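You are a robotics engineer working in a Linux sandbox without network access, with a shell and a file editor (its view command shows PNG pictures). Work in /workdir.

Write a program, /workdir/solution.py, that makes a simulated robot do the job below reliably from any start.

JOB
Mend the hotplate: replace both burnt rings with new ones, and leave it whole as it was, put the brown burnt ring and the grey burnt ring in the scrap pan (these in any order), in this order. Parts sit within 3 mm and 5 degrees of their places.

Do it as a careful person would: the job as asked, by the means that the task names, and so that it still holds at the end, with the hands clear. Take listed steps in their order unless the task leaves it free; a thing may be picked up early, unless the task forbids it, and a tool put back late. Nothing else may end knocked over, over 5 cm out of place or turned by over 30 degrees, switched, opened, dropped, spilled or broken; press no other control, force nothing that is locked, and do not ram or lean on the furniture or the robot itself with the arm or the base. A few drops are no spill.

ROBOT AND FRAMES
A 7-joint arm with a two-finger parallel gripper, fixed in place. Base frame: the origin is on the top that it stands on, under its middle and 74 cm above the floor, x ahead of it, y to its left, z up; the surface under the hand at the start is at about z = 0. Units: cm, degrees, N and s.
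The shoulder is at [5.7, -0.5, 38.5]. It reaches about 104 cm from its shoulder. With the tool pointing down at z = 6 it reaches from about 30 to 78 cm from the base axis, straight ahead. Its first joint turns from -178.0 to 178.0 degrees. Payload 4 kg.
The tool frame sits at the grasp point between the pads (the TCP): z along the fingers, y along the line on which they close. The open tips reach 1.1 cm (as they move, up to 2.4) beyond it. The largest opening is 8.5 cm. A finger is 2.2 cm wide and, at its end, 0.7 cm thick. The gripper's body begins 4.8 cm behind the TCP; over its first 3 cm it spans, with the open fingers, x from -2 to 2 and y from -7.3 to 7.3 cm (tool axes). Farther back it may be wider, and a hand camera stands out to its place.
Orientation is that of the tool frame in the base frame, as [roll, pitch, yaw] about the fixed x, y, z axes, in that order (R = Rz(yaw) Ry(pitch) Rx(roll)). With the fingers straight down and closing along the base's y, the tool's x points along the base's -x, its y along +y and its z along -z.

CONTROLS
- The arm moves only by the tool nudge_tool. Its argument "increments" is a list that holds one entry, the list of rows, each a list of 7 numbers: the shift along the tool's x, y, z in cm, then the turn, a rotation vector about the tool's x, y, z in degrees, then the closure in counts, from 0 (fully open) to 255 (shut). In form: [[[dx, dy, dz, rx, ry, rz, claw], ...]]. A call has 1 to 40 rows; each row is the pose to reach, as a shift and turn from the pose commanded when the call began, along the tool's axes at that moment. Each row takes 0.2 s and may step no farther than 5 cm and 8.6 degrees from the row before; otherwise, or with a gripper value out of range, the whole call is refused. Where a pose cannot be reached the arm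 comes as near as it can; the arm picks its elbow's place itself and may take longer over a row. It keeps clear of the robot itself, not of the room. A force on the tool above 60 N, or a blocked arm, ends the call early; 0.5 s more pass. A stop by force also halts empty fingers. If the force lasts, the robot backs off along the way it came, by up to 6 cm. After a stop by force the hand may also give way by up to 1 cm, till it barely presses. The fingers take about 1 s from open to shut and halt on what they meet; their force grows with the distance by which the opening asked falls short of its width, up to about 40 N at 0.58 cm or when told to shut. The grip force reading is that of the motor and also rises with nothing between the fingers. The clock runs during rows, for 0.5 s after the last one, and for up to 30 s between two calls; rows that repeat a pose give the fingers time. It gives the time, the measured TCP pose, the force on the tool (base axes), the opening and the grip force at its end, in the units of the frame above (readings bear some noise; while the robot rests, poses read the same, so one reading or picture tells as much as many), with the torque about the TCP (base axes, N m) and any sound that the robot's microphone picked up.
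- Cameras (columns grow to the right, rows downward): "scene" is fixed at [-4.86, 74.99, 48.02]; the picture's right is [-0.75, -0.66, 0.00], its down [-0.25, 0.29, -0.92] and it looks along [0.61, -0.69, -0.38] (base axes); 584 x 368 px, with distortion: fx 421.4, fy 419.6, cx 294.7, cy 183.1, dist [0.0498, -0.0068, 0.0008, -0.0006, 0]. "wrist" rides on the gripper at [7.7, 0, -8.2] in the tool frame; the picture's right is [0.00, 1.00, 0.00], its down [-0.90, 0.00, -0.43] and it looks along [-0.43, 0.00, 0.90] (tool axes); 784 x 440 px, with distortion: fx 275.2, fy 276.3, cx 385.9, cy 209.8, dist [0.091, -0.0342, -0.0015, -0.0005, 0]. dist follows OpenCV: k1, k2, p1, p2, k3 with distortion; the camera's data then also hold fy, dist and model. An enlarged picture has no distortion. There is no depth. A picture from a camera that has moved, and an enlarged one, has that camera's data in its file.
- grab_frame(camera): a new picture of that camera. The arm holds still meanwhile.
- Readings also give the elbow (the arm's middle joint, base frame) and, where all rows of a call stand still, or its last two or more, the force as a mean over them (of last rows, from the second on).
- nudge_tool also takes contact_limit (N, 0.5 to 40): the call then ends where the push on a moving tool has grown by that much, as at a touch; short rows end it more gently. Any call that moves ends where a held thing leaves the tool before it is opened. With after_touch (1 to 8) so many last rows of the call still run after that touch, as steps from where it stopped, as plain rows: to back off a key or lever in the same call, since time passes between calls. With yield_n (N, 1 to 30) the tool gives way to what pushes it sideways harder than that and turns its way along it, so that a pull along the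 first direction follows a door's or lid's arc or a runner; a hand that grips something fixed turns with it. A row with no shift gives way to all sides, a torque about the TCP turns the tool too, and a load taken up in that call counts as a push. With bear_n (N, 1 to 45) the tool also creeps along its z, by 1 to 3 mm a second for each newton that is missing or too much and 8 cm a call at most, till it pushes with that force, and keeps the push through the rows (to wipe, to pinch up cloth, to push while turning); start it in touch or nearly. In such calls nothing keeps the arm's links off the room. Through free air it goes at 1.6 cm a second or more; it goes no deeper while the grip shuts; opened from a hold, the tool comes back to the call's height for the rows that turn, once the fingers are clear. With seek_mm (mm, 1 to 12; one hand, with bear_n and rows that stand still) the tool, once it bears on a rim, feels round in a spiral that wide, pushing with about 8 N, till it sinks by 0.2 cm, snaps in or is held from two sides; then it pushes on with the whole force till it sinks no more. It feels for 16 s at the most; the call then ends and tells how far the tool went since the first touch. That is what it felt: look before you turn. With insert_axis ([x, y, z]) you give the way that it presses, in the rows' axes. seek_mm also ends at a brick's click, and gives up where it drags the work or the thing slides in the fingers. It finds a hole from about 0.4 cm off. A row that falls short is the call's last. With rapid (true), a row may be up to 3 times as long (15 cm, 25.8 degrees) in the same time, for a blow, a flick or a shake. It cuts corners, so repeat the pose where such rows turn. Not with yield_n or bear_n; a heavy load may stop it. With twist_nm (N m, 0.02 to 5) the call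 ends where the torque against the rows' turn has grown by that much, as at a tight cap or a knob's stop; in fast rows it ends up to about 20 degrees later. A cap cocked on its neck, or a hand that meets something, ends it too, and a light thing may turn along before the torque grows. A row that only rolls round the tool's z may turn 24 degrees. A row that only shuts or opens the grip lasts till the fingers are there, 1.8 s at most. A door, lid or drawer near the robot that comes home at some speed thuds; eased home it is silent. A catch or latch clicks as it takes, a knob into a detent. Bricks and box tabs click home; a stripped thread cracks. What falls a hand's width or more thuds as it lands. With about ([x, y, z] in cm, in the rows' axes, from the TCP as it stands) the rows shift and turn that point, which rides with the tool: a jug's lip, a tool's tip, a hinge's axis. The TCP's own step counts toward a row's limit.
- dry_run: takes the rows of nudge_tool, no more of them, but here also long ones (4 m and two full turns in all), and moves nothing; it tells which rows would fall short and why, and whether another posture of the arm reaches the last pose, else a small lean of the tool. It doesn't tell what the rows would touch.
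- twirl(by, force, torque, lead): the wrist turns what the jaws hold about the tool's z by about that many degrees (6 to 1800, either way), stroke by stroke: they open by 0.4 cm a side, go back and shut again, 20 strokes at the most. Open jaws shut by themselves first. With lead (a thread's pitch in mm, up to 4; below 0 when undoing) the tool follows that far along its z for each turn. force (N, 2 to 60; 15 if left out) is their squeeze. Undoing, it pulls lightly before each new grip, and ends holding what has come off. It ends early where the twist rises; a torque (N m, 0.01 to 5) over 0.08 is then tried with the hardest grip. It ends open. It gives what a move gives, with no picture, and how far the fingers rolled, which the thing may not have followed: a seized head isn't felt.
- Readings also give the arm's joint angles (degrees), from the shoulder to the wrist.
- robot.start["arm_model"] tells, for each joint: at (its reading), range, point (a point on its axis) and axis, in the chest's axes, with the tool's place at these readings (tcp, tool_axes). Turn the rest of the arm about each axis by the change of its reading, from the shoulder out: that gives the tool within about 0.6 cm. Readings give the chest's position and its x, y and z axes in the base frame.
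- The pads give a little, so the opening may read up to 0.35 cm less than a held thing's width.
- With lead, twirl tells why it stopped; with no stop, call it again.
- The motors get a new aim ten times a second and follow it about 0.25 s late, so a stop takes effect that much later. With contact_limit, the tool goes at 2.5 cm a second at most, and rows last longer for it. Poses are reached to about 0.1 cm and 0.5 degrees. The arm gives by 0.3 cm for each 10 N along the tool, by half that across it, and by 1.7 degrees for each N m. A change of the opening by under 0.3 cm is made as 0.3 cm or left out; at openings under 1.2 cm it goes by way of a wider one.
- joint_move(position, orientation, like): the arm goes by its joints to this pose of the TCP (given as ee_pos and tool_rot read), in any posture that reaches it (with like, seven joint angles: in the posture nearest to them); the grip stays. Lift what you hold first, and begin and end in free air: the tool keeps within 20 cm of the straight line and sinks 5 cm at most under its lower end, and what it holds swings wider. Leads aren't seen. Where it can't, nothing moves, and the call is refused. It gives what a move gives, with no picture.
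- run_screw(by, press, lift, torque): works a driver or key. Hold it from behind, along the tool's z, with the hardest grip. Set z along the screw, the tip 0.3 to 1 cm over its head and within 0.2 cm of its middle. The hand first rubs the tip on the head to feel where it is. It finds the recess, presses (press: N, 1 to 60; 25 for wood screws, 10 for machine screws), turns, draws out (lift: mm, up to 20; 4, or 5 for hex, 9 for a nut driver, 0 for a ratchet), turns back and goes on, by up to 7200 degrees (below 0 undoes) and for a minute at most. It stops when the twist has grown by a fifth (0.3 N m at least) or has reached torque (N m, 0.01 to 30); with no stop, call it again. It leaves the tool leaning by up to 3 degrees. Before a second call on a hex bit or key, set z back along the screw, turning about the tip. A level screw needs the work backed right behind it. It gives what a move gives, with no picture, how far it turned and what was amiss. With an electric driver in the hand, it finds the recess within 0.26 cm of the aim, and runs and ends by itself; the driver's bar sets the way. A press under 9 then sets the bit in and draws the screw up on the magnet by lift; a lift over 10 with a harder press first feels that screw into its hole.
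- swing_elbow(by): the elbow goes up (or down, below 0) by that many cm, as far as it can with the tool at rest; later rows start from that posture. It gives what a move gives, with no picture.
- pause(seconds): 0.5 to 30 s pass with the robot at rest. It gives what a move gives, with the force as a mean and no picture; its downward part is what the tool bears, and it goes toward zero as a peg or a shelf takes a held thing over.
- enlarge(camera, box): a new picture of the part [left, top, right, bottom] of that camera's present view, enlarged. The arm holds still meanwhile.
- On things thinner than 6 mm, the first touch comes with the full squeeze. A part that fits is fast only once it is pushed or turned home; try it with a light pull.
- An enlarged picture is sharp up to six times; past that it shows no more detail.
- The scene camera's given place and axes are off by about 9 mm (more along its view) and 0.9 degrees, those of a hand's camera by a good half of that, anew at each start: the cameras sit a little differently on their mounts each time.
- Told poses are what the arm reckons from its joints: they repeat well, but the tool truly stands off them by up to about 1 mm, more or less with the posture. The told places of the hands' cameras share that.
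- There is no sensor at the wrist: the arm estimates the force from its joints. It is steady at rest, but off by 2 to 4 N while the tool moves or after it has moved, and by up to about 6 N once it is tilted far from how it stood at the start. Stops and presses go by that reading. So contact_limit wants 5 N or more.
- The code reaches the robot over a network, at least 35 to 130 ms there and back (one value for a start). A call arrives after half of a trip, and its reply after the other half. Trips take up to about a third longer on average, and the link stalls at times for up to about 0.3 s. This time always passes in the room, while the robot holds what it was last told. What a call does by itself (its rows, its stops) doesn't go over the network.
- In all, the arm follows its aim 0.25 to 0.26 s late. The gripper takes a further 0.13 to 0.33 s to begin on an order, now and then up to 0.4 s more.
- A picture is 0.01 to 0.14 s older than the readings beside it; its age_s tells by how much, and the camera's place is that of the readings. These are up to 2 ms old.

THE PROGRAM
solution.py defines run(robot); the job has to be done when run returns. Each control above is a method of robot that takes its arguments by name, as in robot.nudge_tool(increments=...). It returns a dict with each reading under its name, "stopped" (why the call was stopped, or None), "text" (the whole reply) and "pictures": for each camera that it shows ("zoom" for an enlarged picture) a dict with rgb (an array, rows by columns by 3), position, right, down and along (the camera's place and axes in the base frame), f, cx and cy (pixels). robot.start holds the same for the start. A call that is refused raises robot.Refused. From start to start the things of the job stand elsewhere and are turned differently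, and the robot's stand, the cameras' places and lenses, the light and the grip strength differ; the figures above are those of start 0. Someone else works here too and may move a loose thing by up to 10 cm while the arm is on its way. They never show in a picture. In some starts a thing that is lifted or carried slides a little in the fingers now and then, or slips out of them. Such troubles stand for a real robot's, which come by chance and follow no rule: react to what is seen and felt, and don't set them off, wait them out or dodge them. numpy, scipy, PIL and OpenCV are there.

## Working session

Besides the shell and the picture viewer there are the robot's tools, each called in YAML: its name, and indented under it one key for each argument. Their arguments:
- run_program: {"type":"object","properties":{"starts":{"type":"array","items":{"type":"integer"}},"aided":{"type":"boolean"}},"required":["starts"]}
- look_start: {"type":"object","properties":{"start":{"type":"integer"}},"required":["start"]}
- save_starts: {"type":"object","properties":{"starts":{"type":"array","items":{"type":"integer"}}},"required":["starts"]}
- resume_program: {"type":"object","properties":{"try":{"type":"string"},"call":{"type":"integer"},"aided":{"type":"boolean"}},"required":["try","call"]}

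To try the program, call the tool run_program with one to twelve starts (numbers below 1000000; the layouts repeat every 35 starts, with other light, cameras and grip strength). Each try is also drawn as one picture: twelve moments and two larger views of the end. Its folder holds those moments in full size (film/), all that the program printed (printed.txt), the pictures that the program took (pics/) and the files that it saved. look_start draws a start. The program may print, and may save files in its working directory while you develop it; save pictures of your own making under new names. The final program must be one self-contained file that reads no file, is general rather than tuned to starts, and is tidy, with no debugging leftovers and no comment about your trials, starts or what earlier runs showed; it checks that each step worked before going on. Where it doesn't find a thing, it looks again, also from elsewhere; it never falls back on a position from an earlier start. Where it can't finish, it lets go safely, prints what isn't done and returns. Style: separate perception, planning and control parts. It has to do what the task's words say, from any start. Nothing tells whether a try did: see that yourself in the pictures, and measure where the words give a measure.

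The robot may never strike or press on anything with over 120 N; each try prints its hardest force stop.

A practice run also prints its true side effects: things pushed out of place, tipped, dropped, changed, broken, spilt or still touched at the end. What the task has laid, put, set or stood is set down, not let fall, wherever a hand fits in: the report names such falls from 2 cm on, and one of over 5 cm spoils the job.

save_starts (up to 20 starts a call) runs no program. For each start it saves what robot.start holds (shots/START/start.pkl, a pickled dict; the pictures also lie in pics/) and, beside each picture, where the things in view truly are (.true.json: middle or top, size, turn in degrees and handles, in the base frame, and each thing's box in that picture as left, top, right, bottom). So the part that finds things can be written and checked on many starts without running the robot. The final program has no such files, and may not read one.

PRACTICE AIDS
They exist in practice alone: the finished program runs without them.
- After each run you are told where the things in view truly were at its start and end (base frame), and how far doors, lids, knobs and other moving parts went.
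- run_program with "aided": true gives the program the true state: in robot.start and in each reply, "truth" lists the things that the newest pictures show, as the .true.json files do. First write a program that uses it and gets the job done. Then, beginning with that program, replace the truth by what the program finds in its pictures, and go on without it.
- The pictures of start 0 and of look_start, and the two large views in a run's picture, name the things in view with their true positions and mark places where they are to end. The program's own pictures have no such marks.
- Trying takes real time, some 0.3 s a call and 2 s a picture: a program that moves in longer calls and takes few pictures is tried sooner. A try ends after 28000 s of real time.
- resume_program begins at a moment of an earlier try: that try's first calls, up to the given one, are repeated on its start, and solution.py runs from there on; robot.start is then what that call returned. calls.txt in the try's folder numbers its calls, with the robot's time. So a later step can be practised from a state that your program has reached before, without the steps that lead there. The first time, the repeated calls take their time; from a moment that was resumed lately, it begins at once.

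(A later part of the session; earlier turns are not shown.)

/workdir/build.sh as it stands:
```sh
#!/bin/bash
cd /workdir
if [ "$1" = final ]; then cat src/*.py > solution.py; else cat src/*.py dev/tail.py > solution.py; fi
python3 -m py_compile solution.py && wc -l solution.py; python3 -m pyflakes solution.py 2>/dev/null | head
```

View /workdir/runs/025_start107/film.png

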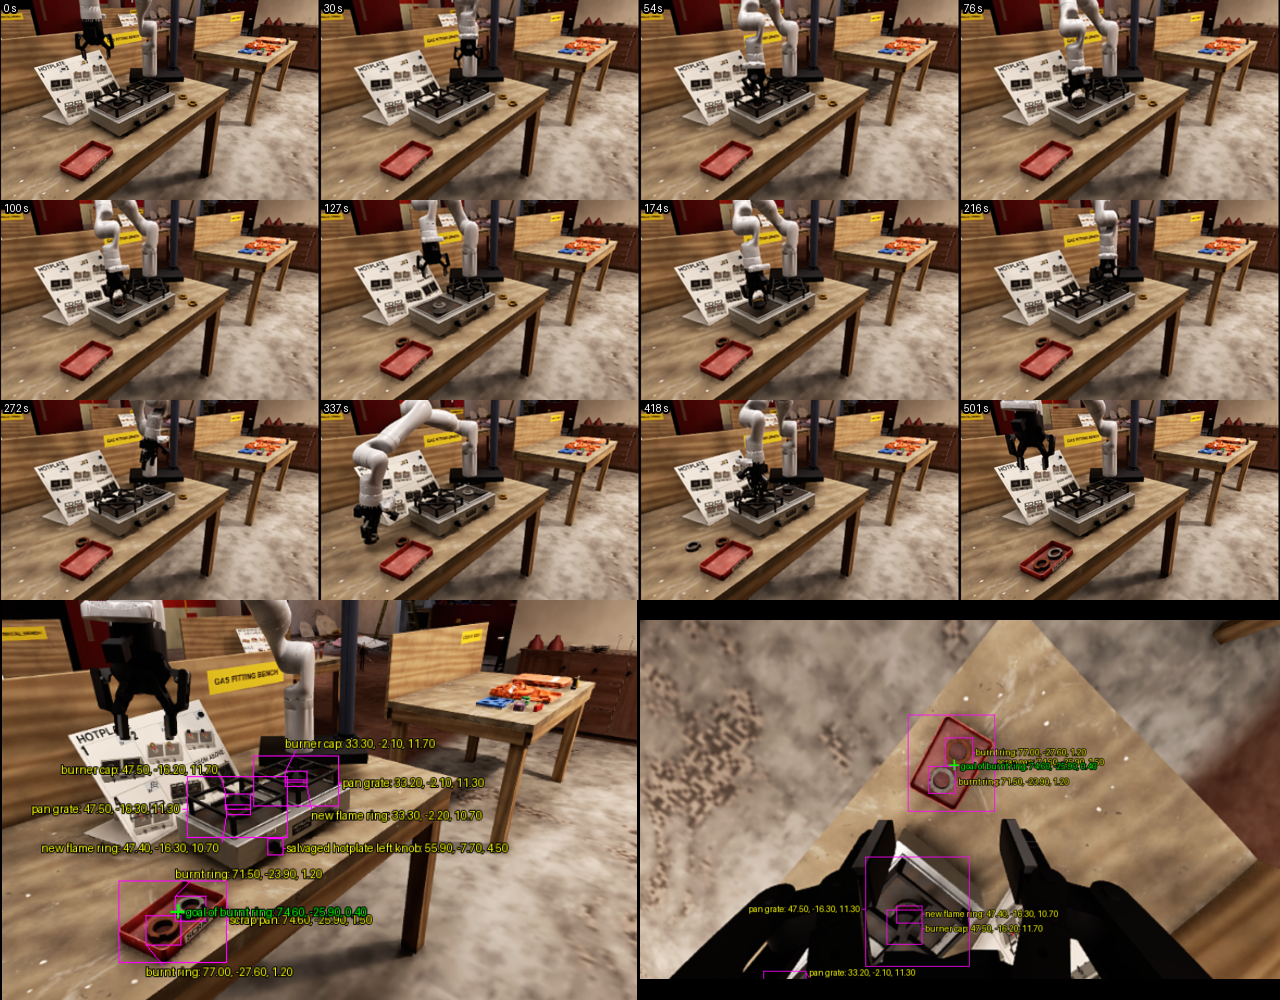

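View /workdir/runs/025_start106/film.png

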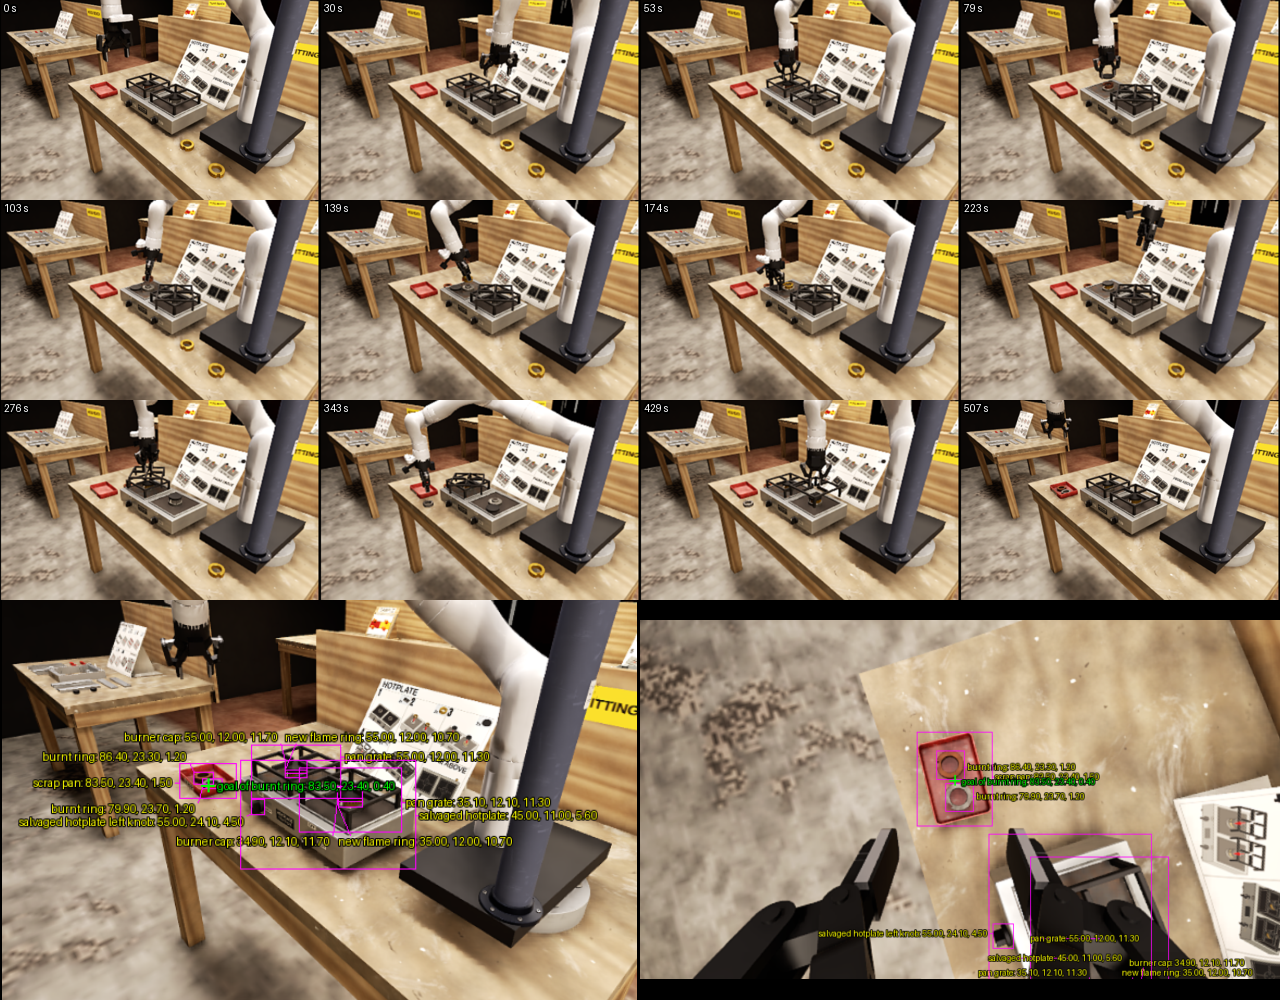

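run_program:
  starts: [112,113,114,115,116,117,118,119,120,121,122,123]

```text
start 112: the program ran to its end; ended at 456 s after 330 calls; force stops 0; side effects: none; picture: runs/026_start112/film.png
truly, at the start (base frame, cm): new flame ring middle [33.9, 29.2, 0.8], turned -15.0 degrees; burner cap middle [60.0, 12.0, 11.7], turned 180.0 degrees; pan grate middle [60.0, 12.0, 11.3], turned 180.0 degrees; new flame ring middle [20.3, 26.3, 0.8], turned 75.0 degrees; burner cap middle [40.0, 12.0, 11.7], turned 180.0 degrees; pan grate middle [40.0, 12.0, 11.3], turned 180.0 degrees; burnt ring middle [60.0, 12.0, 10.7], turned 180.0 degrees; burnt ring middle [40.0, 12.0, 10.7], turned 180.0 degrees; scrap top [81.7, 11.7, 0.4], turned 172.0 degrees; leaflet middle [44.9, -18.9, 13.3], turned -166.0 degrees; salvaged hotplate middle [50.0, 11.0, 5.6], turned 180.0 degrees; salvaged hotplate left knob middle [60.0, 24.1, 4.5], turned to 0.0 degrees (shut 0.0, open 90.0); salvaged hotplate right knob middle [40.0, 24.1, 4.5], turned to 0.0 degrees (shut 0.0, open 90.0)
truly, at the end (base frame, cm): new flame ring middle [60.1, 11.9, 10.7], turned 179.0 degrees; burner cap middle [60.1, 11.9, 11.7], turned 180.0 degrees; pan grate middle [60.1, 11.9, 11.3], turned -180.0 degrees; new flame ring middle [40.0, 11.9, 10.7], turned -180.0 degrees; burner cap middle [40.0, 12.0, 11.7], turned -179.0 degrees; pan grate middle [40.1, 12.0, 11.3], turned -180.0 degrees; burnt ring middle [84.5, 11.2, 1.2], turned 157.0 degrees; burnt ring middle [78.3, 12.2, 1.2], turned 172.0 degrees; scrap top [81.7, 11.7, 0.4], turned 172.0 degrees; scrap pan middle [81.7, 11.7, 1.5], turned 172.0 degrees; salvaged hotplate left knob middle [60.0, 24.1, 4.5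], turned to 0.0 degrees (shut 0.0, open 90.0); salvaged hotplate middle [50.0, 11.0, 5.6], turned 180.0 degrees
truly, parts that move: salvaged hotplate left knob turns from 0 (shut) to 90 (open) degrees: 0 at the start, 0 to 0 on the way, 0 at the end; salvaged hotplate right knob turns from 0 (shut) to 90 (open) degrees: 0 at the start, 0 to 0 on the way, 0 at the end
the fingers did not get hold of the burnt ring; trying again
The hotplate is mended and both burnt rings are in the scrap pan.

start 113: the program ran to its end; ended at 437 s after 296 calls; force stops 0; side effects: none; picture: runs/026_start113/film.png
truly, at the start (base frame, cm): new flame ring middle [21.0, 19.7, 0.8], turned -65.0 degrees; burner cap middle [60.0, 12.0, 11.7], turned 180.0 degrees; pan grate middle [60.0, 12.0, 11.3], turned 180.0 degrees; new flame ring middle [18.0, 28.6, 0.8], turned 36.0 degrees; burner cap middle [40.0, 12.0, 11.7], turned 180.0 degrees; pan grate middle [40.0, 12.0, 11.3], turned 180.0 degrees; burnt ring middle [60.0, 12.0, 10.7], turned 180.0 degrees; burnt ring middle [40.0, 12.0, 10.7], turned 180.0 degrees; scrap top [85.6, 22.9, 0.4], turned 171.0 degrees; salvaged hotplate right knob middle [40.0, 24.1, 4.5], turned to 0.0 degrees (shut 0.0, open 90.0)
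truly, at the end (base frame, cm): new flame ring middle [60.0, 12.0, 10.7], turned 180.0 degrees; burner cap middle [59.9, 12.0, 11.7], turned 180.0 degrees; pan grate middle [60.1, 12.0, 11.3], turned -180.0 degrees; new flame ring middle [40.1, 12.0, 10.7], turned 180.0 degrees; burner cap middle [40.0, 12.0, 11.7], turned 180.0 degrees; pan grate middle [40.0, 12.0, 11.3], turned -180.0 degrees; burnt ring middle [82.0, 23.6, 1.2], turned 126.0 degrees; burnt ring middle [88.6, 22.4, 1.2], turned -174.0 degrees; scrap top [85.6, 22.9, 0.4], turned 171.0 degrees; scrap pan middle [85.6, 22.9, 1.5], turned 171.0 degrees; salvaged hotplate left knob middle [60.0, 24.1, 4.5], turned to 0.0 degrees (shut 0.0, open 90.0); salvaged hotplate middle [50.0, 11.0, 5.6], turned 180.0 degrees
truly, parts that move: salvaged hotplate right knob turns from 0 (shut) to 90 (open) degrees: 0 at the start, 0 to 0 on the way, 0 at the end; salvaged hotplate left knob turns from 0 (shut) to 90 (open) degrees: 0 at the start, 0 to 0 on the way, 0 at the end
The hotplate is mended and both burnt rings are in the scrap pan.

start 114: the program ran to its end; ended at 645 s after 420 calls; force stops 0; side effects: none; picture: runs/026_start114/film.png
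truly, at the start (base frame, cm): new flame ring middle [24.8, 22.7, 0.8], turned -46.0 degrees; burner cap middle [60.0, 7.0, 11.7], turned 180.0 degrees; pan grate middle [60.0, 7.0, 11.3], turned 180.0 degrees; new flame ring middle [21.9, 13.7, 0.8], turned 56.0 degrees; burner cap middle [40.0, 7.0, 11.7], turned 180.0 degrees; pan grate middle [40.0, 7.0, 11.3], turned 180.0 degrees; burnt ring middle [60.0, 7.0, 10.7], turned 180.0 degrees; burnt ring middle [40.0, 7.0, 10.7], turned 180.0 degrees; scrap top [86.8, 14.9, 0.4], turned 175.0 degrees; leaflet middle [59.9, -22.3, 13.3], turned -174.0 degrees
truly, at the end (base frame, cm): new flame ring middle [60.1, 7.1, 10.7], turned -180.0 degrees; burner cap middle [60.1, 7.1, 11.7], turned -180.0 degrees; pan grate middle [60.1, 6.9, 11.3], turned 180.0 degrees; new flame ring middle [40.0, 7.0, 10.7], turned -180.0 degrees; burner cap middle [40.0, 7.0, 11.7], turned -180.0 degrees; pan grate middle [40.0, 7.0, 11.3], turned -180.0 degrees; burnt ring middle [89.9, 14.7, 1.2], turned 130.0 degrees; burnt ring middle [83.1, 15.3, 1.2], turned -95.0 degrees; scrap top [86.8, 14.9, 0.4], turned 175.0 degrees; scrap pan middle [86.8, 14.9, 1.5], turned 175.0 degrees; salvaged hotplate left knob middle [60.0, 19.1, 4.5], turned to 0.0 degrees (shut 0.0, open 90.0); salvaged hotplate middle [50.0, 6.0, 5.6], turned 180.0 degrees
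truly, parts that move: salvaged hotplate right knob turns from 0 (shut) to 90 (open) degrees: 0 at the start, 0 to 0 on the way, 0 at the end; salvaged hotplate left knob turns from 0 (shut) to 90 (open) degrees: -0 at the start, -0 to -0 on the way, 0 at the end
the grate slipped out of the fingers; trying again
the grate slipped out of the fingers; trying again
the grate slipped out of the fingers; trying again
the grate slipped out of the fingers; trying again
The hotplate is mended and both burnt rings are in the scrap pan.

start 115: the program ran to its end; ended at 416 s after 298 calls; force stops 0; side effects: none; picture: runs/026_start115/film.png
truly, at the start (base frame, cm): new flame ring middle [32.6, 33.5, 0.8], turned -39.0 degrees; burner cap middle [45.0, 17.0, 11.7], turned 180.0 degrees; pan grate middle [45.0, 17.0, 11.3], turned 180.0 degrees; new flame ring middle [20.0, 32.7, 0.8], turned -170.0 degrees; burner cap middle [25.0, 17.0, 11.7], turned 180.0 degrees; pan grate middle [25.0, 17.0, 11.3], turned 180.0 degrees; burnt ring middle [45.0, 17.0, 10.7], turned 180.0 degrees; burnt ring middle [25.0, 17.0, 10.7], turned 180.0 degrees; scrap top [72.5, 22.6, 0.4], turned -177.0 degrees; salvaged hotplate left knob middle [45.0, 29.1, 4.5], turned to 0.0 degrees (shut 0.0, open 90.0); salvaged hotplate middle [35.0, 16.0, 5.6], turned 180.0 degrees; salvaged hotplate right knob middle [25.0, 29.1, 4.5], turned to 0.0 degrees (shut 0.0, open 90.0)
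truly, at the end (base frame, cm): new flame ring middle [45.1, 17.0, 10.7], turned 180.0 degrees; burner cap middle [45.0, 16.9, 11.7], turned -179.0 degrees; pan grate middle [45.1, 17.0, 11.3], turned 180.0 degrees; new flame ring middle [25.1, 16.9, 10.7], turned -180.0 degrees; burner cap middle [25.1, 16.9, 11.7], turned 180.0 degrees; pan grate middle [25.1, 16.9, 11.3], turned 180.0 degrees; burnt ring middle [69.1, 22.4, 1.2], turned 167.0 degrees; burnt ring middle [75.7, 22.7, 1.2], turned 93.0 degrees; scrap top [72.5, 22.6, 0.4], turned -177.0 degrees; scrap pan middle [72.5, 22.6, 1.5], turned -177.0 degrees; salvaged hotplate left knob middle [45.0, 29.1, 4.5], turned to 0.0 degrees (shut 0.0, open 90.0)
truly, parts that move: salvaged hotplate left knob turns from 0 (shut) to 90 (open) degrees: 0 at the start, 0 to 0 on the way, 0 at the end; salvaged hotplate right knob turns from 0 (shut) to 90 (open) degrees: 0 at the start, 0 to 0 on the way, 0 at the end
The hotplate is mended and both burnt rings are in the scrap pan.

start 116: the program ran to its end; ended at 648 s after 439 calls; force stops 0; side effects: none; picture: runs/026_start116/film.png
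truly, at the start (base frame, cm): new flame ring middle [32.1, 31.2, 0.8], turned 20.0 degrees; burner cap middle [50.0, 12.0, 11.7], turned 180.0 degrees; pan grate middle [50.0, 12.0, 11.3], turned 180.0 degrees; new flame ring middle [10.7, 26.1, 0.8], turned -101.0 degrees; burner cap middle [30.0, 12.0, 11.7], turned 180.0 degrees; pan grate middle [30.0, 12.0, 11.3], turned 180.0 degrees; burnt ring middle [50.0, 12.0, 10.7], turned 180.0 degrees; burnt ring middle [30.0, 12.0, 10.7], turned 180.0 degrees; scrap top [76.2, 21.6, 0.4], turned -169.0 degrees; salvaged hotplate middle [40.0, 11.0, 5.6], turned 180.0 degrees; leaflet middle [42.2, -17.7, 13.3], turned 177.0 degrees; salvaged hotplate left knob middle [50.0, 24.1, 4.5], turned to 0.0 degrees (shut 0.0, open 90.0); salvaged hotplate right knob middle [30.0, 24.1, 4.5], turned to 0.0 degrees (shut 0.0, open 90.0); scrap pan middle [76.2, 21.6, 1.5], turned -169.0 degrees
truly, at the end (base frame, cm): new flame ring middle [50.1, 11.9, 10.7], turned 180.0 degrees; burner cap middle [50.2, 11.9, 11.7], turned -180.0 degrees; pan grate middle [50.1, 11.9, 11.3], turned 180.0 degrees; new flame ring middle [30.1, 12.0, 10.7], turned 180.0 degrees; burner cap middle [30.1, 11.9, 11.7], turned -180.0 degrees; pan grate middle [29.9, 12.1, 11.3], turned 180.0 degrees; burnt ring middle [79.2, 22.2, 1.2], turned 176.0 degrees; burnt ring middle [72.7, 21.0, 1.2], turned 176.0 degrees; scrap top [76.2, 21.6, 0.4], turned -169.0 degrees; scrap pan middle [76.2, 21.6, 1.5], turned -169.0 degrees; salvaged hotplate left knob middle [50.0, 24.1, 4.5], turned to 0.0 degrees (shut 0.0, open 90.0)
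truly, parts that move: salvaged hotplate left knob turns from 0 (shut) to 90 (open) degrees: 0 at the start, 0 to 0 on the way, 0 at the end; salvaged hotplate right knob turns from 0 (shut) to 90 (open) degrees: 0 at the start, 0 to 0 on the way, 0 at the end
the grate slipped out of the fingers; trying again
the grate slipped out of the fingers; trying again
the grate slipped out of the fingers; trying again
the grate slipped out of the fingers; trying again
The hotplate is mended and both burnt rings are in the scrap pan.

start 117: the program ran to its end; ended at 448 s after 326 calls; force stops 0; side effects: none; picture: runs/026_start117/film.png
truly, at the start (base frame, cm): new flame ring middle [22.1, 25.4, 0.8], turned -88.0 degrees; burner cap middle [60.0, 12.0, 11.7], turned -180.0 degrees; pan grate middle [60.0, 12.0, 11.3], turned -180.0 degrees; new flame ring middle [42.5, 29.2, 0.8], turned -69.0 degrees; burner cap middle [40.0, 12.0, 11.7], turned -180.0 degrees; pan grate middle [40.0, 12.0, 11.3], turned -180.0 degrees; burnt ring middle [60.0, 12.0, 10.7], turned -180.0 degrees; burnt ring middle [40.0, 12.0, 10.7], turned -180.0 degrees; scrap top [85.6, 15.8, 0.4], turned 163.0 degrees; salvaged hotplate right knob middle [40.0, 24.1, 4.5], turned to 0.0 degrees (shut 0.0, open 90.0); salvaged hotplate left knob middle [60.0, 24.1, 4.5], turned to 0.0 degrees (shut 0.0, open 90.0); salvaged hotplate middle [50.0, 11.0, 5.6], turned -180.0 degrees
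truly, at the end (base frame, cm): new flame ring middle [39.9, 11.9, 10.7], turned 179.0 degrees; burner cap middle [60.0, 12.0, 11.7], turned -180.0 degrees; pan grate middle [60.0, 12.0, 11.3], turned -180.0 degrees; new flame ring middle [59.9, 12.0, 10.7], turned 180.0 degrees; burner cap middle [39.9, 11.9, 11.7], turned -180.0 degrees; pan grate middle [40.1, 12.0, 11.3], turned -180.0 degrees; burnt ring middle [88.5, 15.0, 1.2], turned 163.0 degrees; burnt ring middle [82.2, 16.9, 1.2], turned -128.0 degrees; scrap top [85.6, 15.8, 0.4], turned 163.0 degrees; scrap pan middle [85.6, 15.8, 1.5], turned 163.0 degrees; salvaged hotplate left knob middle [60.0, 24.1, 4.5], turned to 0.0 degrees (shut 0.0, open 90.0); salvaged hotplate middle [50.0, 11.0, 5.6], turned -180.0 degrees
truly, parts that move: salvaged hotplate right knob turns from 0 (shut) to 90 (open) degrees: 0 at the start, 0 to 0 on the way, 0 at the end; salvaged hotplate left knob turns from 0 (shut) to 90 (open) degrees: 0 at the start, 0 to 0 on the way, 0 at the end
the fingers did not get hold of the burnt ring; trying again
The hotplate is mended and both burnt rings are in the scrap pan.

start 118: the program ran to its end; ended at 454 s after 297 calls; force stops 0; side effects: none; picture: runs/026_start118/film.png
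truly, at the start (base frame, cm): new flame ring middle [33.3, 10.0, 0.8], turned -21.0 degrees; burner cap middle [54.4, -30.4, 11.7], turned 135.0 degrees; pan grate middle [54.4, -30.4, 11.3], turned 135.0 degrees; new flame ring middle [47.9, -1.1, 0.8], turned -55.0 degrees; burner cap middle [40.3, -16.3, 11.7], turned 135.0 degrees; pan grate middle [40.3, -16.3, 11.3], turned 135.0 degrees; burnt ring middle [54.4, -30.4, 10.7], turned 135.0 degrees; burnt ring middle [40.3, -16.3, 10.7], turned 135.0 degrees; scrap top [79.8, -41.1, 0.4], turned 143.0 degrees; salvaged hotplate middle [46.7, -24.0, 5.6], turned 135.0 degrees; leaflet middle [20.4, -41.1, 13.3], turned 145.0 degrees; salvaged hotplate left knob middle [63.0, -21.8, 4.5], turned to 0.0 degrees (shut 0.0, open 90.0); salvaged hotplate right knob middle [48.9, -7.7, 4.5], turned to 0.0 degrees (shut 0.0, open 90.0)
truly, at the end (base frame, cm): new flame ring middle [40.3, -16.2, 10.7], turned 134.0 degrees; burner cap middle [54.5, -30.5, 11.7], turned 135.0 degrees; pan grate middle [54.5, -30.4, 11.3], turned 135.0 degrees; new flame ring middle [54.5, -30.4, 10.7], turned 134.0 degrees; burner cap middle [40.2, -16.2, 11.7], turned 135.0 degrees; pan grate middle [40.4, -16.3, 11.3], turned 135.0 degrees; burnt ring middle [77.1, -38.8, 1.2], turned 128.0 degrees; burnt ring middle [82.4, -42.9, 1.2], turned -157.0 degrees; scrap top [79.8, -41.1, 0.4], turned 143.0 degrees; scrap pan middle [79.8, -41.1, 1.5], turned 143.0 degrees; salvaged hotplate left knob middle [63.0, -21.8, 4.5], turned to 0.0 degrees (shut 0.0, open 90.0); salvaged hotplate middle [46.7, -24.0, 5.6], turned 135.0 degrees
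truly, parts that move: salvaged hotplate left knob turns from 0 (shut) to 90 (open) degrees: 0 at the start, 0 to 0 on the way, 0 at the end; salvaged hotplate right knob turns from 0 (shut) to 90 (open) degrees: 0 at the start, 0 to 0 on the way, 0 at the end
The hotplate is mended and both burnt rings are in the scrap pan.

start 119: the program ran to its end; ended at 454 s after 315 calls; force stops 0; side effects: none; picture: runs/026_start119/film.png
truly, at the start (base frame, cm): new flame ring middle [1.6, 30.2, 0.8], turned 170.0 degrees; burner cap middle [37.5, 47.4, 11.7], turned -135.0 degrees; pan grate middle [37.5, 47.4, 11.3], turned -135.0 degrees; new flame ring middle [-9.6, 23.2, 0.8], turned -104.0 degrees; burner cap middle [23.3, 33.2, 11.7], turned -135.0 degrees; pan grate middle [23.3, 33.2, 11.3], turned -135.0 degrees; burnt ring middle [37.5, 47.4, 10.7], turned -135.0 degrees; burnt ring middle [23.3, 33.2, 10.7], turned -135.0 degrees; scrap top [53.5, 64.1, 0.4], turned -133.0 degrees; salvaged hotplate right knob middle [14.8, 41.8, 4.5], turned to 0.0 degrees (shut 0.0, open 90.0)
truly, at the end (base frame, cm): new flame ring middle [37.5, 47.4, 10.7], turned -132.0 degrees; burner cap middle [37.5, 47.4, 11.7], turned -135.0 degrees; pan grate middle [37.5, 47.4, 11.3], turned -135.0 degrees; new flame ring middle [23.3, 33.2, 10.7], turned -135.0 degrees; burner cap middle [23.4, 33.2, 11.7], turned -135.0 degrees; pan grate middle [23.3, 33.1, 11.3], turned -135.0 degrees; burnt ring middle [55.5, 66.2, 1.2], turned -177.0 degrees; burnt ring middle [51.3, 61.5, 1.2], turned -73.0 degrees; scrap top [53.5, 64.1, 0.4], turned -133.0 degrees; scrap pan middle [53.5, 64.1, 1.5], turned -133.0 degrees; salvaged hotplate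 left knob middle [28.9, 55.9, 4.5], turned to 0.0 degrees (shut 0.0, open 90.0); salvaged hotplate middle [31.1, 39.6, 5.6], turned -135.0 degrees; leaflet middle [57.0, 28.9, 13.3], turned -143.0 degrees
truly, parts that move: salvaged hotplate right knob turns from 0 (shut) to 90 (open) degrees: 0 at the start, 0 to 0 on the way, 0 at the end; salvaged hotplate left knob turns from 0 (shut) to 90 (open) degrees: 0 at the start, 0 to 0 on the way, 0 at the end
The hotplate is mended and both burnt rings are in the scrap pan.

start 120: the program ran to its end; ended at 467 s after 317 calls; force stops 0; side effects: none; picture: runs/026_start120/film.png
truly, at the start (base frame, cm): new flame ring middle [30.2, 23.2, 0.8], turned -48.0 degrees; burner cap middle [50.0, 7.0, 11.7], turned 180.0 degrees; pan grate middle [50.0, 7.0, 11.3], turned 180.0 degrees; new flame ring middle [14.0, 23.3, 0.8], turned -32.0 degrees; burner cap middle [30.0, 7.0, 11.7], turned 180.0 degrees; pan grate middle [30.0, 7.0, 11.3], turned 180.0 degrees; burnt ring middle [50.0, 7.0, 10.7], turned 180.0 degrees; burnt ring middle [30.0, 7.0, 10.7], turned 180.0 degrees; scrap top [75.9, 11.7, 0.4], turned 144.0 degrees; leaflet middle [36.9, -28.2, 13.3], turned -173.0 degrees; salvaged hotplate middle [40.0, 6.0, 5.6], turned 180.0 degrees
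truly, at the end (base frame, cm): new flame ring middle [50.0, 6.9, 10.7], turned 180.0 degrees; burner cap middle [50.0, 7.0, 11.7], turned 180.0 degrees; pan grate middle [50.1, 6.9, 11.3], turned -180.0 degrees; new flame ring middle [30.0, 7.0, 10.7], turned 179.0 degrees; burner cap middle [30.0, 7.0, 11.7], turned -180.0 degrees; pan grate middle [29.9, 7.0, 11.3], turned 180.0 degrees; burnt ring middle [72.9, 13.9, 1.2], turned 143.0 degrees; burnt ring middle [78.4, 10.0, 1.2], turned 99.0 degrees; scrap top [75.9, 11.7, 0.4], turned 144.0 degrees; scrap pan middle [75.9, 11.7, 1.5], turned 144.0 degrees; salvaged hotplate left knob middle [50.0, 19.1, 4.5], turned to 0.0 degrees (shut 0.0, open 90.0)
truly, parts that move: salvaged hotplate right knob turns from 0 (shut) to 90 (open) degrees: 0 at the start, 0 to 0 on the way, 0 at the end; salvaged hotplate left knob turns from 0 (shut) to 90 (open) degrees: 0 at the start, 0 to 0 on the way, 0 at the end
The hotplate is mended and both burnt rings are in the scrap pan.

start 121: the program ran to its end; ended at 440 s after 312 calls; force stops 0; side effects: none; picture: runs/026_start121/film.png
truly, at the start (base frame, cm): new flame ring middle [67.9, -34.5, 0.8], turned -66.0 degrees; burner cap middle [40.0, -17.0, 11.7], turned 0.0 degrees; pan grate middle [40.0, -17.0, 11.3], turned 0.0 degrees; new flame ring middle [94.8, -20.7, 0.8], turned -13.0 degrees; burner cap middle [60.0, -17.0, 11.7], turned 0.0 degrees; pan grate middle [60.0, -17.0, 11.3], turned 0.0 degrees; burnt ring middle [40.0, -17.0, 10.7], turned 0.0 degrees; burnt ring middle [60.0, -17.0, 10.7], turned 0.0 degrees; scrap top [18.5, -27.5, 0.4], turned 1.0 degrees; salvaged hotplate middle [50.0, -16.0, 5.6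], turned 0.0 degrees; salvaged hotplate left knob middle [40.0, -29.1, 4.5], turned to 0.0 degrees (shut 0.0, open 90.0); salvaged hotplate right knob middle [60.0, -29.1, 4.5], turned to 0.0 degrees (shut 0.0, open 90.0)
truly, at the end (base frame, cm): new flame ring middle [40.1, -17.1, 10.7], turned 0.0 degrees; burner cap middle [40.1, -17.1, 11.7], turned 0.0 degrees; pan grate middle [40.1, -16.9, 11.3], turned 0.0 degrees; new flame ring middle [60.1, -17.0, 10.7], turned 1.0 degrees; burner cap middle [60.1, -17.0, 11.7], turned 1.0 degrees; pan grate middle [60.1, -17.0, 11.3], turned 0.0 degrees; burnt ring middle [21.6, -27.5, 1.2], turned -45.0 degrees; burnt ring middle [14.7, -27.5, 1.2], turned -60.0 degrees; scrap top [18.5, -27.5, 0.4], turned 1.0 degrees; scrap pan middle [18.5, -27.5, 1.5], turned 1.0 degrees; salvaged hotplate left knob middle [40.0, -29.1, 4.5], turned to 0.0 degrees (shut 0.0, open 90.0)
truly, parts that move: salvaged hotplate left knob turns from 0 (shut) to 90 (open) degrees: 0 at the start, 0 to 0 on the way, 0 at the end; salvaged hotplate right knob turns from 0 (shut) to 90 (open) degrees: 0 at the start, 0 to 0 on the way, 0 at the end
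The hotplate is mended and both burnt rings are in the scrap pan.

start 122: the program ran to its end; ended at 552 s after 393 calls; force stops 0; side effects: none; picture: runs/026_start122/film.png
truly, at the start (base frame, cm): new flame ring middle [45.1, 1.9, 0.8], turned -64.0 degrees; burner cap middle [47.4, -23.3, 11.7], turned 135.0 degrees; pan grate middle [47.4, -23.3, 11.3], turned 135.0 degrees; new flame ring middle [27.8, 11.1, 0.8], turned -135.0 degrees; burner cap middle [33.2, -9.2, 11.7], turned 135.0 degrees; pan grate middle [33.2, -9.2, 11.3], turned 135.0 degrees; burnt ring middle [47.4, -23.3, 10.7], turned 135.0 degrees; burnt ring middle [33.2, -9.2, 10.7], turned 135.0 degrees; scrap top [68.9, -32.2, 0.4], turned 109.0 degrees; salvaged hotplate middle [39.6, -17.0, 5.6], turned 135.0 degrees; salvaged hotplate left knob middle [55.9, -14.8, 4.5], turned to 0.0 degrees (shut 0.0, open 90.0); leaflet middle [21.6, -46.0, 13.3], turned 140.0 degrees; salvaged hotplate right knob middle [41.8, -0.6, 4.5], turned to 0.0 degrees (shut 0.0, open 90.0); scrap pan middle [68.9, -32.2, 1.5], turned 109.0 degrees
truly, at the end (base frame, cm): new flame ring middle [47.4, -23.3, 10.7], turned 134.0 degrees; burner cap middle [47.5, -23.4, 11.7], turned 135.0 degrees; pan grate middle [47.4, -23.4, 11.3], turned 135.0 degrees; new flame ring middle [33.2, -9.2, 10.7], turned 135.0 degrees; burner cap middle [33.2, -9.2, 11.7], turned 135.0 degrees; pan grate middle [33.2, -9.2, 11.3], turned 135.0 degrees; burnt ring middle [69.8, -35.1, 1.2], turned 123.0 degrees; burnt ring middle [67.7, -28.8, 1.2], turned 95.0 degrees; scrap top [68.9, -32.2, 0.4], turned 109.0 degrees; scrap pan middle [68.9, -32.2, 1.5], turned 109.0 degrees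; salvaged hotplate left knob middle [55.9, -14.8, 4.5], turned to 0.0 degrees (shut 0.0, open 90.0); salvaged hotplate middle [39.6, -17.0, 5.6], turned 135.0 degrees
truly, parts that move: salvaged hotplate left knob turns from 0 (shut) to 90 (open) degrees: 0 at the start, 0 to 0 on the way, 0 at the end; salvaged hotplate right knob turns from 0 (shut) to 90 (open) degrees: 0 at the start, 0 to 0 on the way, 0 at the end
the burnt ring slipped out of the fingers; trying again
the grate slipped out of the fingers; trying again
the fingers did not get hold of the new ring; trying again
The hotplate is mended and both burnt rings are in the scrap pan.

start 123: the program ran to its end; ended at 453 s after 311 calls; force stops 0; side effects: none; picture: runs/026_start123/film.png
truly, at the start (base frame, cm): new flame ring middle [15.7, 28.8, 0.8], turned 136.0 degrees; burner cap middle [50.0, 12.0, 11.7], turned 180.0 degrees; pan grate middle [50.0, 12.0, 11.3], turned 180.0 degrees; new flame ring middle [33.7, 30.6, 0.8], turned 163.0 degrees; burner cap middle [30.0, 12.0, 11.7], turned 180.0 degrees; pan grate middle [30.0, 12.0, 11.3], turned 180.0 degrees; burnt ring middle [50.0, 12.0, 10.7], turned 180.0 degrees; burnt ring middle [30.0, 12.0, 10.7], turned 180.0 degrees; scrap top [76.1, 14.7, 0.4], turned 155.0 degrees; salvaged hotplate right knob middle [30.0, 24.1, 4.5], turned to 0.0 degrees (shut 0.0, open 90.0); salvaged hotplate left knob middle [50.0, 24.1, 4.5], turned to 0.0 degrees (shut 0.0, open 90.0); salvaged hotplate middle [40.0, 11.0, 5.6], turned 180.0 degrees
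truly, at the end (base frame, cm): new flame ring middle [30.0, 11.9, 10.7], turned -179.0 degrees; burner cap middle [49.9, 11.8, 11.7], turned 180.0 degrees; pan grate middle [50.1, 11.9, 11.3], turned 180.0 degrees; new flame ring middle [50.0, 11.9, 10.7], turned -180.0 degrees; burner cap middle [30.0, 12.0, 11.7], turned -178.0 degrees; pan grate middle [30.0, 12.0, 11.3], turned 180.0 degrees; burnt ring middle [78.9, 13.5, 1.2], turned 169.0 degrees; burnt ring middle [72.6, 16.3, 1.2], turned 159.0 degrees; scrap top [76.1, 14.7, 0.4], turned 155.0 degrees; scrap pan middle [76.1, 14.7, 1.5], turned 155.0 degrees; salvaged hotplate left knob middle [50.0, 24.1, 4.5], turned to 0.0 degrees (shut 0.0, open 90.0)
truly, parts that move: salvaged hotplate right knob turns from 0 (shut) to 90 (open) degrees: 0 at the start, 0 to 0 on the way, 0 at the end; salvaged hotplate left knob turns from 0 (shut) to 90 (open) degrees: 0 at the start, 0 to 0 on the way, 0 at the end
the burnt ring slipped out of the fingers; trying again
The hotplate is mended and both burnt rings are in the scrap pan.
```

```bash
cd /workdir; ls runs/026_start114; head -c 1500 runs/026_start114/calls.txt; echo; grep -n -i "left the tool\|stopp" runs/026_start114/calls.txt | head -20; grep -n -i "left the tool" runs/026_start116/calls.txt | head
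```

```text
calls.txt
film
film.png
pics
printed.txt
solution.py
1 1.6 s nudge_tool
2 9.3 s joint_move
3 9.4 s grab_frame
4 10.0 s dry_run
5 12.2 s nudge_tool
6 12.3 s enlarge
7 12.4 s dry_run
8 15.8 s nudge_tool
9 15.9 s enlarge
10 16.7 s dry_run
11 19.1 s nudge_tool
12 19.2 s enlarge
13 19.4 s dry_run
14 22.6 s nudge_tool
15 22.7 s enlarge
16 22.9 s dry_run
17 25.5 s nudge_tool
18 25.6 s enlarge
19 25.7 s dry_run
20 28.9 s nudge_tool
21 29.1 s enlarge
22 30.4 s dry_run
23 34.8 s nudge_tool
24 34.9 s grab_frame
25 35.9 s dry_run
26 40.7 s nudge_tool
27 40.8 s grab_frame
28 41.5 s enlarge
29 41.9 s enlarge
30 42.6 s dry_run
31 44.0 s nudge_tool
32 44.1 s dry_run
33 47.9 s nudge_tool
34 48.0 s enlarge
35 50.0 s nudge_tool
36 52.2 s nudge_tool
37 53.6 s nudge_tool
38 55.4 s nudge_tool
39 55.6 s dry_run
40 60.0 s nudge_tool
41 60.1 s enlarge
42 61.0 s nudge_tool
43 63.4 s nudge_tool
44 64.9 s nudge_tool
45 67.3 s nudge_tool
46 67.4 s enlarge
47 68.0 s dry_run
48 68.1 s dry_run
49 70.7 s nudge_tool
50 72.3 s nudge_tool
51 72.4 s enlarge
52 74.2 s nudge_tool
53 76.4 s nudge_tool
54 78.5 s nudge_tool
55 80.3 s nudge_tool
56 80.5 s dry_run
57 83.7 s nudge_tool
58 83.8 s enlarge
59 84.9 s nudge_tool
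60 87.3 s nudge_tool
61 88.9 s nudge_tool
62 91.3 s nudge_tool
63 91.4 s enlarge
64 93.6 s dry_run
65 93.7 s dry_run
66 95.7 s nudge_tool
67 97.0 s nudge_tool
68 97.1 s enlarge
69 98.9 s nudge_tool
70 101.1 s nudge_tool
71 103.0 s nudge_tool
72 104.8 s nudge_tool
73 105.0 s dry_run
74 109.0 s nudge_tool
75 109.1 s enlarge
76 110.0 s nudge_tool
77 112.4
```

View /workdir/runs/026_start114/film.png

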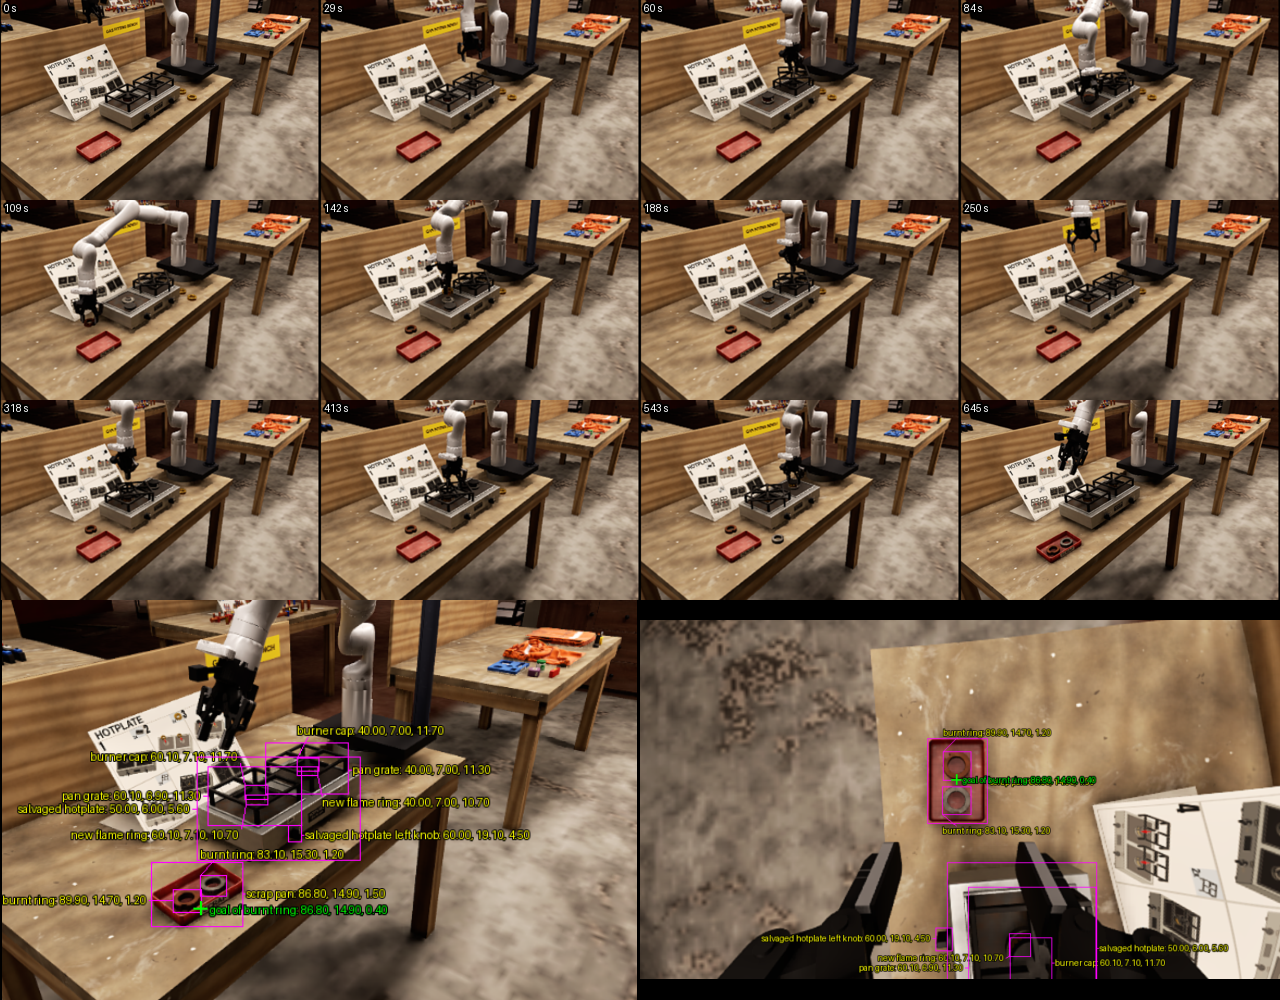

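```bash
cd /workdir; cp solution.py /tmp/final_v1.py; md5sum solution.py; cat dev/tail.py; ./build.sh
```

```text
64dee91b5fea564d7bdb23970031e1e3  solution.py


# ---- development wrapper -------------------------------------------------
import json as _js, time as _tm, traceback as _tb
_run = run
class _Spy:
    def __init__(s, robot, log):
        s._r, s.start, s.Refused, s.log, s.n, s.truth, s.rec = robot, robot.start, robot.Refused, log, 0, robot.start.get('truth') or [], []
        s.pics, s.known, s.held = 0, {}, lambda: None
    def watch(s):
        for t in s.truth:
            if 'knob' in t['name']:
                if abs(t['now']) > 1: s.log(f'   KNOB {t}')
                continue
            c = np.array(t.get('centre', t.get('top'))); old = s.known.setdefault(t['name'], [])
            h = s.held()
            if h is not None and h.kind.name.split()[-1] in t['name'] and np.linalg.norm(h.middle - c) < 1.5: continue
            if all(np.linalg.norm(c - o) > 0.3 for o in old):
                old.append(c); s.log(f"   TRUE#{s.n} {t['name']} {c.tolist()} y{t.get('yaw')} t{t.get('tilt')}")
    def __getattr__(s, name):
        def call(**kw):
            s.n += 1
            try: r = getattr(s._r, name)(**kw)
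            except s.Refused as e:
                s.log(f'  #{s.n} {name} REFUSED {str(e)[:300]}'); raise
            if r.get('pictures'): s.pics += 1
            if r.get('pictures') and r.get('truth') is not None: s.truth = r['truth']; s.watch()
            if name == 'dry_run':
                if 'would fall short' in r['text']: s.log(f"  #{s.n} dry short: {r['text'][:260]!r}")
            elif 'ee_pos' in r and name not in ('grab_frame', 'enlarge'):
                extra = {k: v for k, v in r.items() if 'joints allow' not in k and k not in ('mean force', 'stopped', 'text', 'clock', 'ee_pos', 'tool_rot', 'ft_force', 'moment', 'width', 'finger_force', 'joint angles', 'elbow', 'chest position', 'chest axes', 'pictures', 'truth')}
                J = lambda v, f='%.2f': ' '.join(f % x for x in v)
                s.log(f"  #{s.n} {name[0]}{len(kw.get('increments', [[]])[0])} t{r['clock']:.0f} {J(r['ee_pos'])} | {J(r['tool_rot'], '%.1f')} F {J(r['ft_force'], '%.0f')} w{r['width']} q {J(r['joint angles'], '%.0f')} {'STOP ' + r['stopped'].replace('the force on the tool changed by as much as was asked', 'touch')[11:(30 if 'as much as' in r['stopped'] else 200)] if r['stopped'] else ''} {extra or ''}")
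            return r
        return call
def _fmt(f): return '(%.2f %.2f %.2f y%.1f t%.1f)' % (*f[:3, 3], yaw_of(f), tilt_of(f))
def run(robot):
    out = open('log.txt', 'w')
    def log(t):
        if t: out.write(t + '\n'); out.flush()
    spy = _Spy(robot, log); G = globals(); saved = []
    NAMES = {'new ring': 'new flame ring', 'burnt ring': 'burnt ring', 'cap': 'burner cap', 'grate': 'pan grate'}
    def truth(part):
        c = [t for t in spy.truth if t['name'] == NAMES[part.kind.name]]
        if not c: return 'no truth'
        t = min(c, key=lambda t: np.linalg.norm(t['centre'] - part.middle))
        e = part.middle - t['centre']
        return 'err(%.2f %.2f %.2f y%.1f) true%s t%s' % (*e, wrap(yaw_of(part.pose) + 90 - t['yaw'], 90 if part.kind is GRATE else 360), t['centre'], t['tilt'])
    def hook(owner, name, after, before=None):
        f = owner[name] if isinstance(owner, dict) else getattr(owner, name)
        def g(*a, **k):
            if before: log(before(*a, **k))
            t = _tm.process_time(); r = f(*a, **k)
            t = _tm.process_time() - t; m = after and after(r, *a, **k)
            if m: log(m + (' [%.1fs]' % t) * (t > 0.6))
            return r
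        saved.append((owner, name, f))
        owner.__setitem__(name, g) if isinstance(owner, dict) else setattr(owner, name, g)
    last = {}; cases = open('cases.txt', 'w')
    def dump(**k): cases.write(_js.dumps(k, default=lambda o: o.round(4).tolist() if hasattr(o, 'tolist') else str(o)) + '\n'); cases.flush()
    def case(tag, s, p):
        last['case'] = dict(tag=tag, kind=p.kind.name, pose=p.pose, others=[(o.kind.name, o.pose) for o in s.layout.others(p)], pan=s.layout.pan, hotplate=s.layout.hotplate)
        return ''
    def shot(r, s, *a):
        spy.held = lambda: s.arm.held
        dump(n=spy.n, pic=spy.pics, tool=s.arm.tool, width=s.arm.width, mount=s.mount, truth=spy.truth, **last.pop('case', {})); return ''
    hook(Cameras, 'from_hand', shot)
    def keep(r, *a, **k): return '     fit %s s%.2f v%.2f' % (_fmt(r.pose), r.support, r.seen) if last.get('verbose') else ''
    hook(G, 'fit_shape', keep)
    def loud(tag):
        def before(s, p=None, *a, **k):
            last['verbose'] = True
            if tag == 'grip': last['grip'] = s.arm.grip; p = s.arm.held
            return case(tag, s, p) if p is not None else ''
        return before
    def quiet(f): return lambda *a, **k: last.update(verbose=False) or f(*a, **k)
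    hook(Scout, 'see', quiet(lambda r, s, p, *a, **k: f' SEE#{spy.n} {p.kind.name} {r} {_fmt(p.pose)} {truth(p)}'), loud('see'))
    hook(Scout, 'search', lambda r, s, p: f' FOUND#{spy.n} {p.kind.name} {_fmt(p.pose)} {truth(p)}', lambda s, p: case('search', s, p) or f' SEARCH {p.kind.name} from {_fmt(p.pose)}')
    hook(Scout, 'inspect', lambda r, s: ' INSPECTED ' + ' '.join(p.kind.name + _fmt(p.pose) for p in s.layout.parts))
    hook(Scout, 'see_grip', quiet(lambda r, s: f' GRIP#{spy.n} {s.arm.held.kind.name} change {untwist(last["grip"] @ inverse(s.arm.grip)).round(2) * -1} {truth(s.arm.held)}'), loud('grip'))
    hook(Scout, 'measure_hotplate', lambda r, s, g: f'HOTPLATE {r} guess {_fmt(g)} -> {r and _fmt(s.layout.hotplate)} mount {untwist(s.cameras.mount).round(2)}')
    hook(Scout, 'find_loose_things', lambda r, s: f'LOOSE pan {_fmt(s.layout.pan)} rings {[_fmt(p.pose) for p in s.layout.of(NEW_RING)]}')
    hook(Scout, 'see_pan', quiet(lambda r, s, *a, **k: f' PAN#{spy.n} {r} {_fmt(s.layout.pan)} {[(t["top"], t["yaw"]) for t in spy.truth if t["name"] == "scrap"]}'), loud('pan'))
    def planned(r, s, pl, goals):
        if not goals: return ''
        p = pl.part; head = f'PLAN {p.kind.name} from {_fmt(p.pose)}' + ' TIGHT' * (pl.margin < ROOMY)
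        bench = s.layout.burner_at(goals[0][1]) is None and not s.layout.in_pan(goals[0][1])
        if r is None: return '' if bench else head + ' none'
        a = p.pose @ inverse(r.grip)
        return head + ' yaw %.0f lean %.0f roll %.0f open %.1f %s goal %s' % (hand_yaw(a), np.degrees(np.arcsin(a[2, 0])), s.arm.reach.roll(a), r.opening, 'bench' if bench else 'direct', _fmt(goals[0][1])) + f' side {r.sidestep.round(1)}' * bool(r.sidestep.any())
    hook(Arm, 'lookout', lambda r, s, b: f'LOOKOUT {b:.0f} {r}')
    hook(Handler, 'plan', planned)
    hook(Handler, 'draw_out', lambda r, s, p: f'DRAWN {r} {_fmt(p.pose)}')
    hook(Handler, 'approach', None, lambda s, p, g: '' if g.hold else f'HOOK {g.sidestep.round(1)} tool {untwist(p.pose @ inverse(g.grip)).round(1)} z {(p.pose @ inverse(g.grip))[:3, 2].round(2)}')
    hook(Handler, 'put', lambda r, s, g: '' if r else ' PUT FAILED')
    import builtins
    G['print'] = lambda *a: (log('PRINT ' + ' '.join(map(str, a))), builtins.print(*a))
    try: _run(spy)
    except Exception:
        log(_tb.format_exc()); builtins.print('CRASH', _tb.format_exc()[-400:])
    finally:
        for owner, name, f in saved: owner.__setitem__(name, f) if isinstance(owner, dict) else setattr(owner, name, f)
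        log('END cpu %.0f' % _tm.process_time())
2257 solution.py
```

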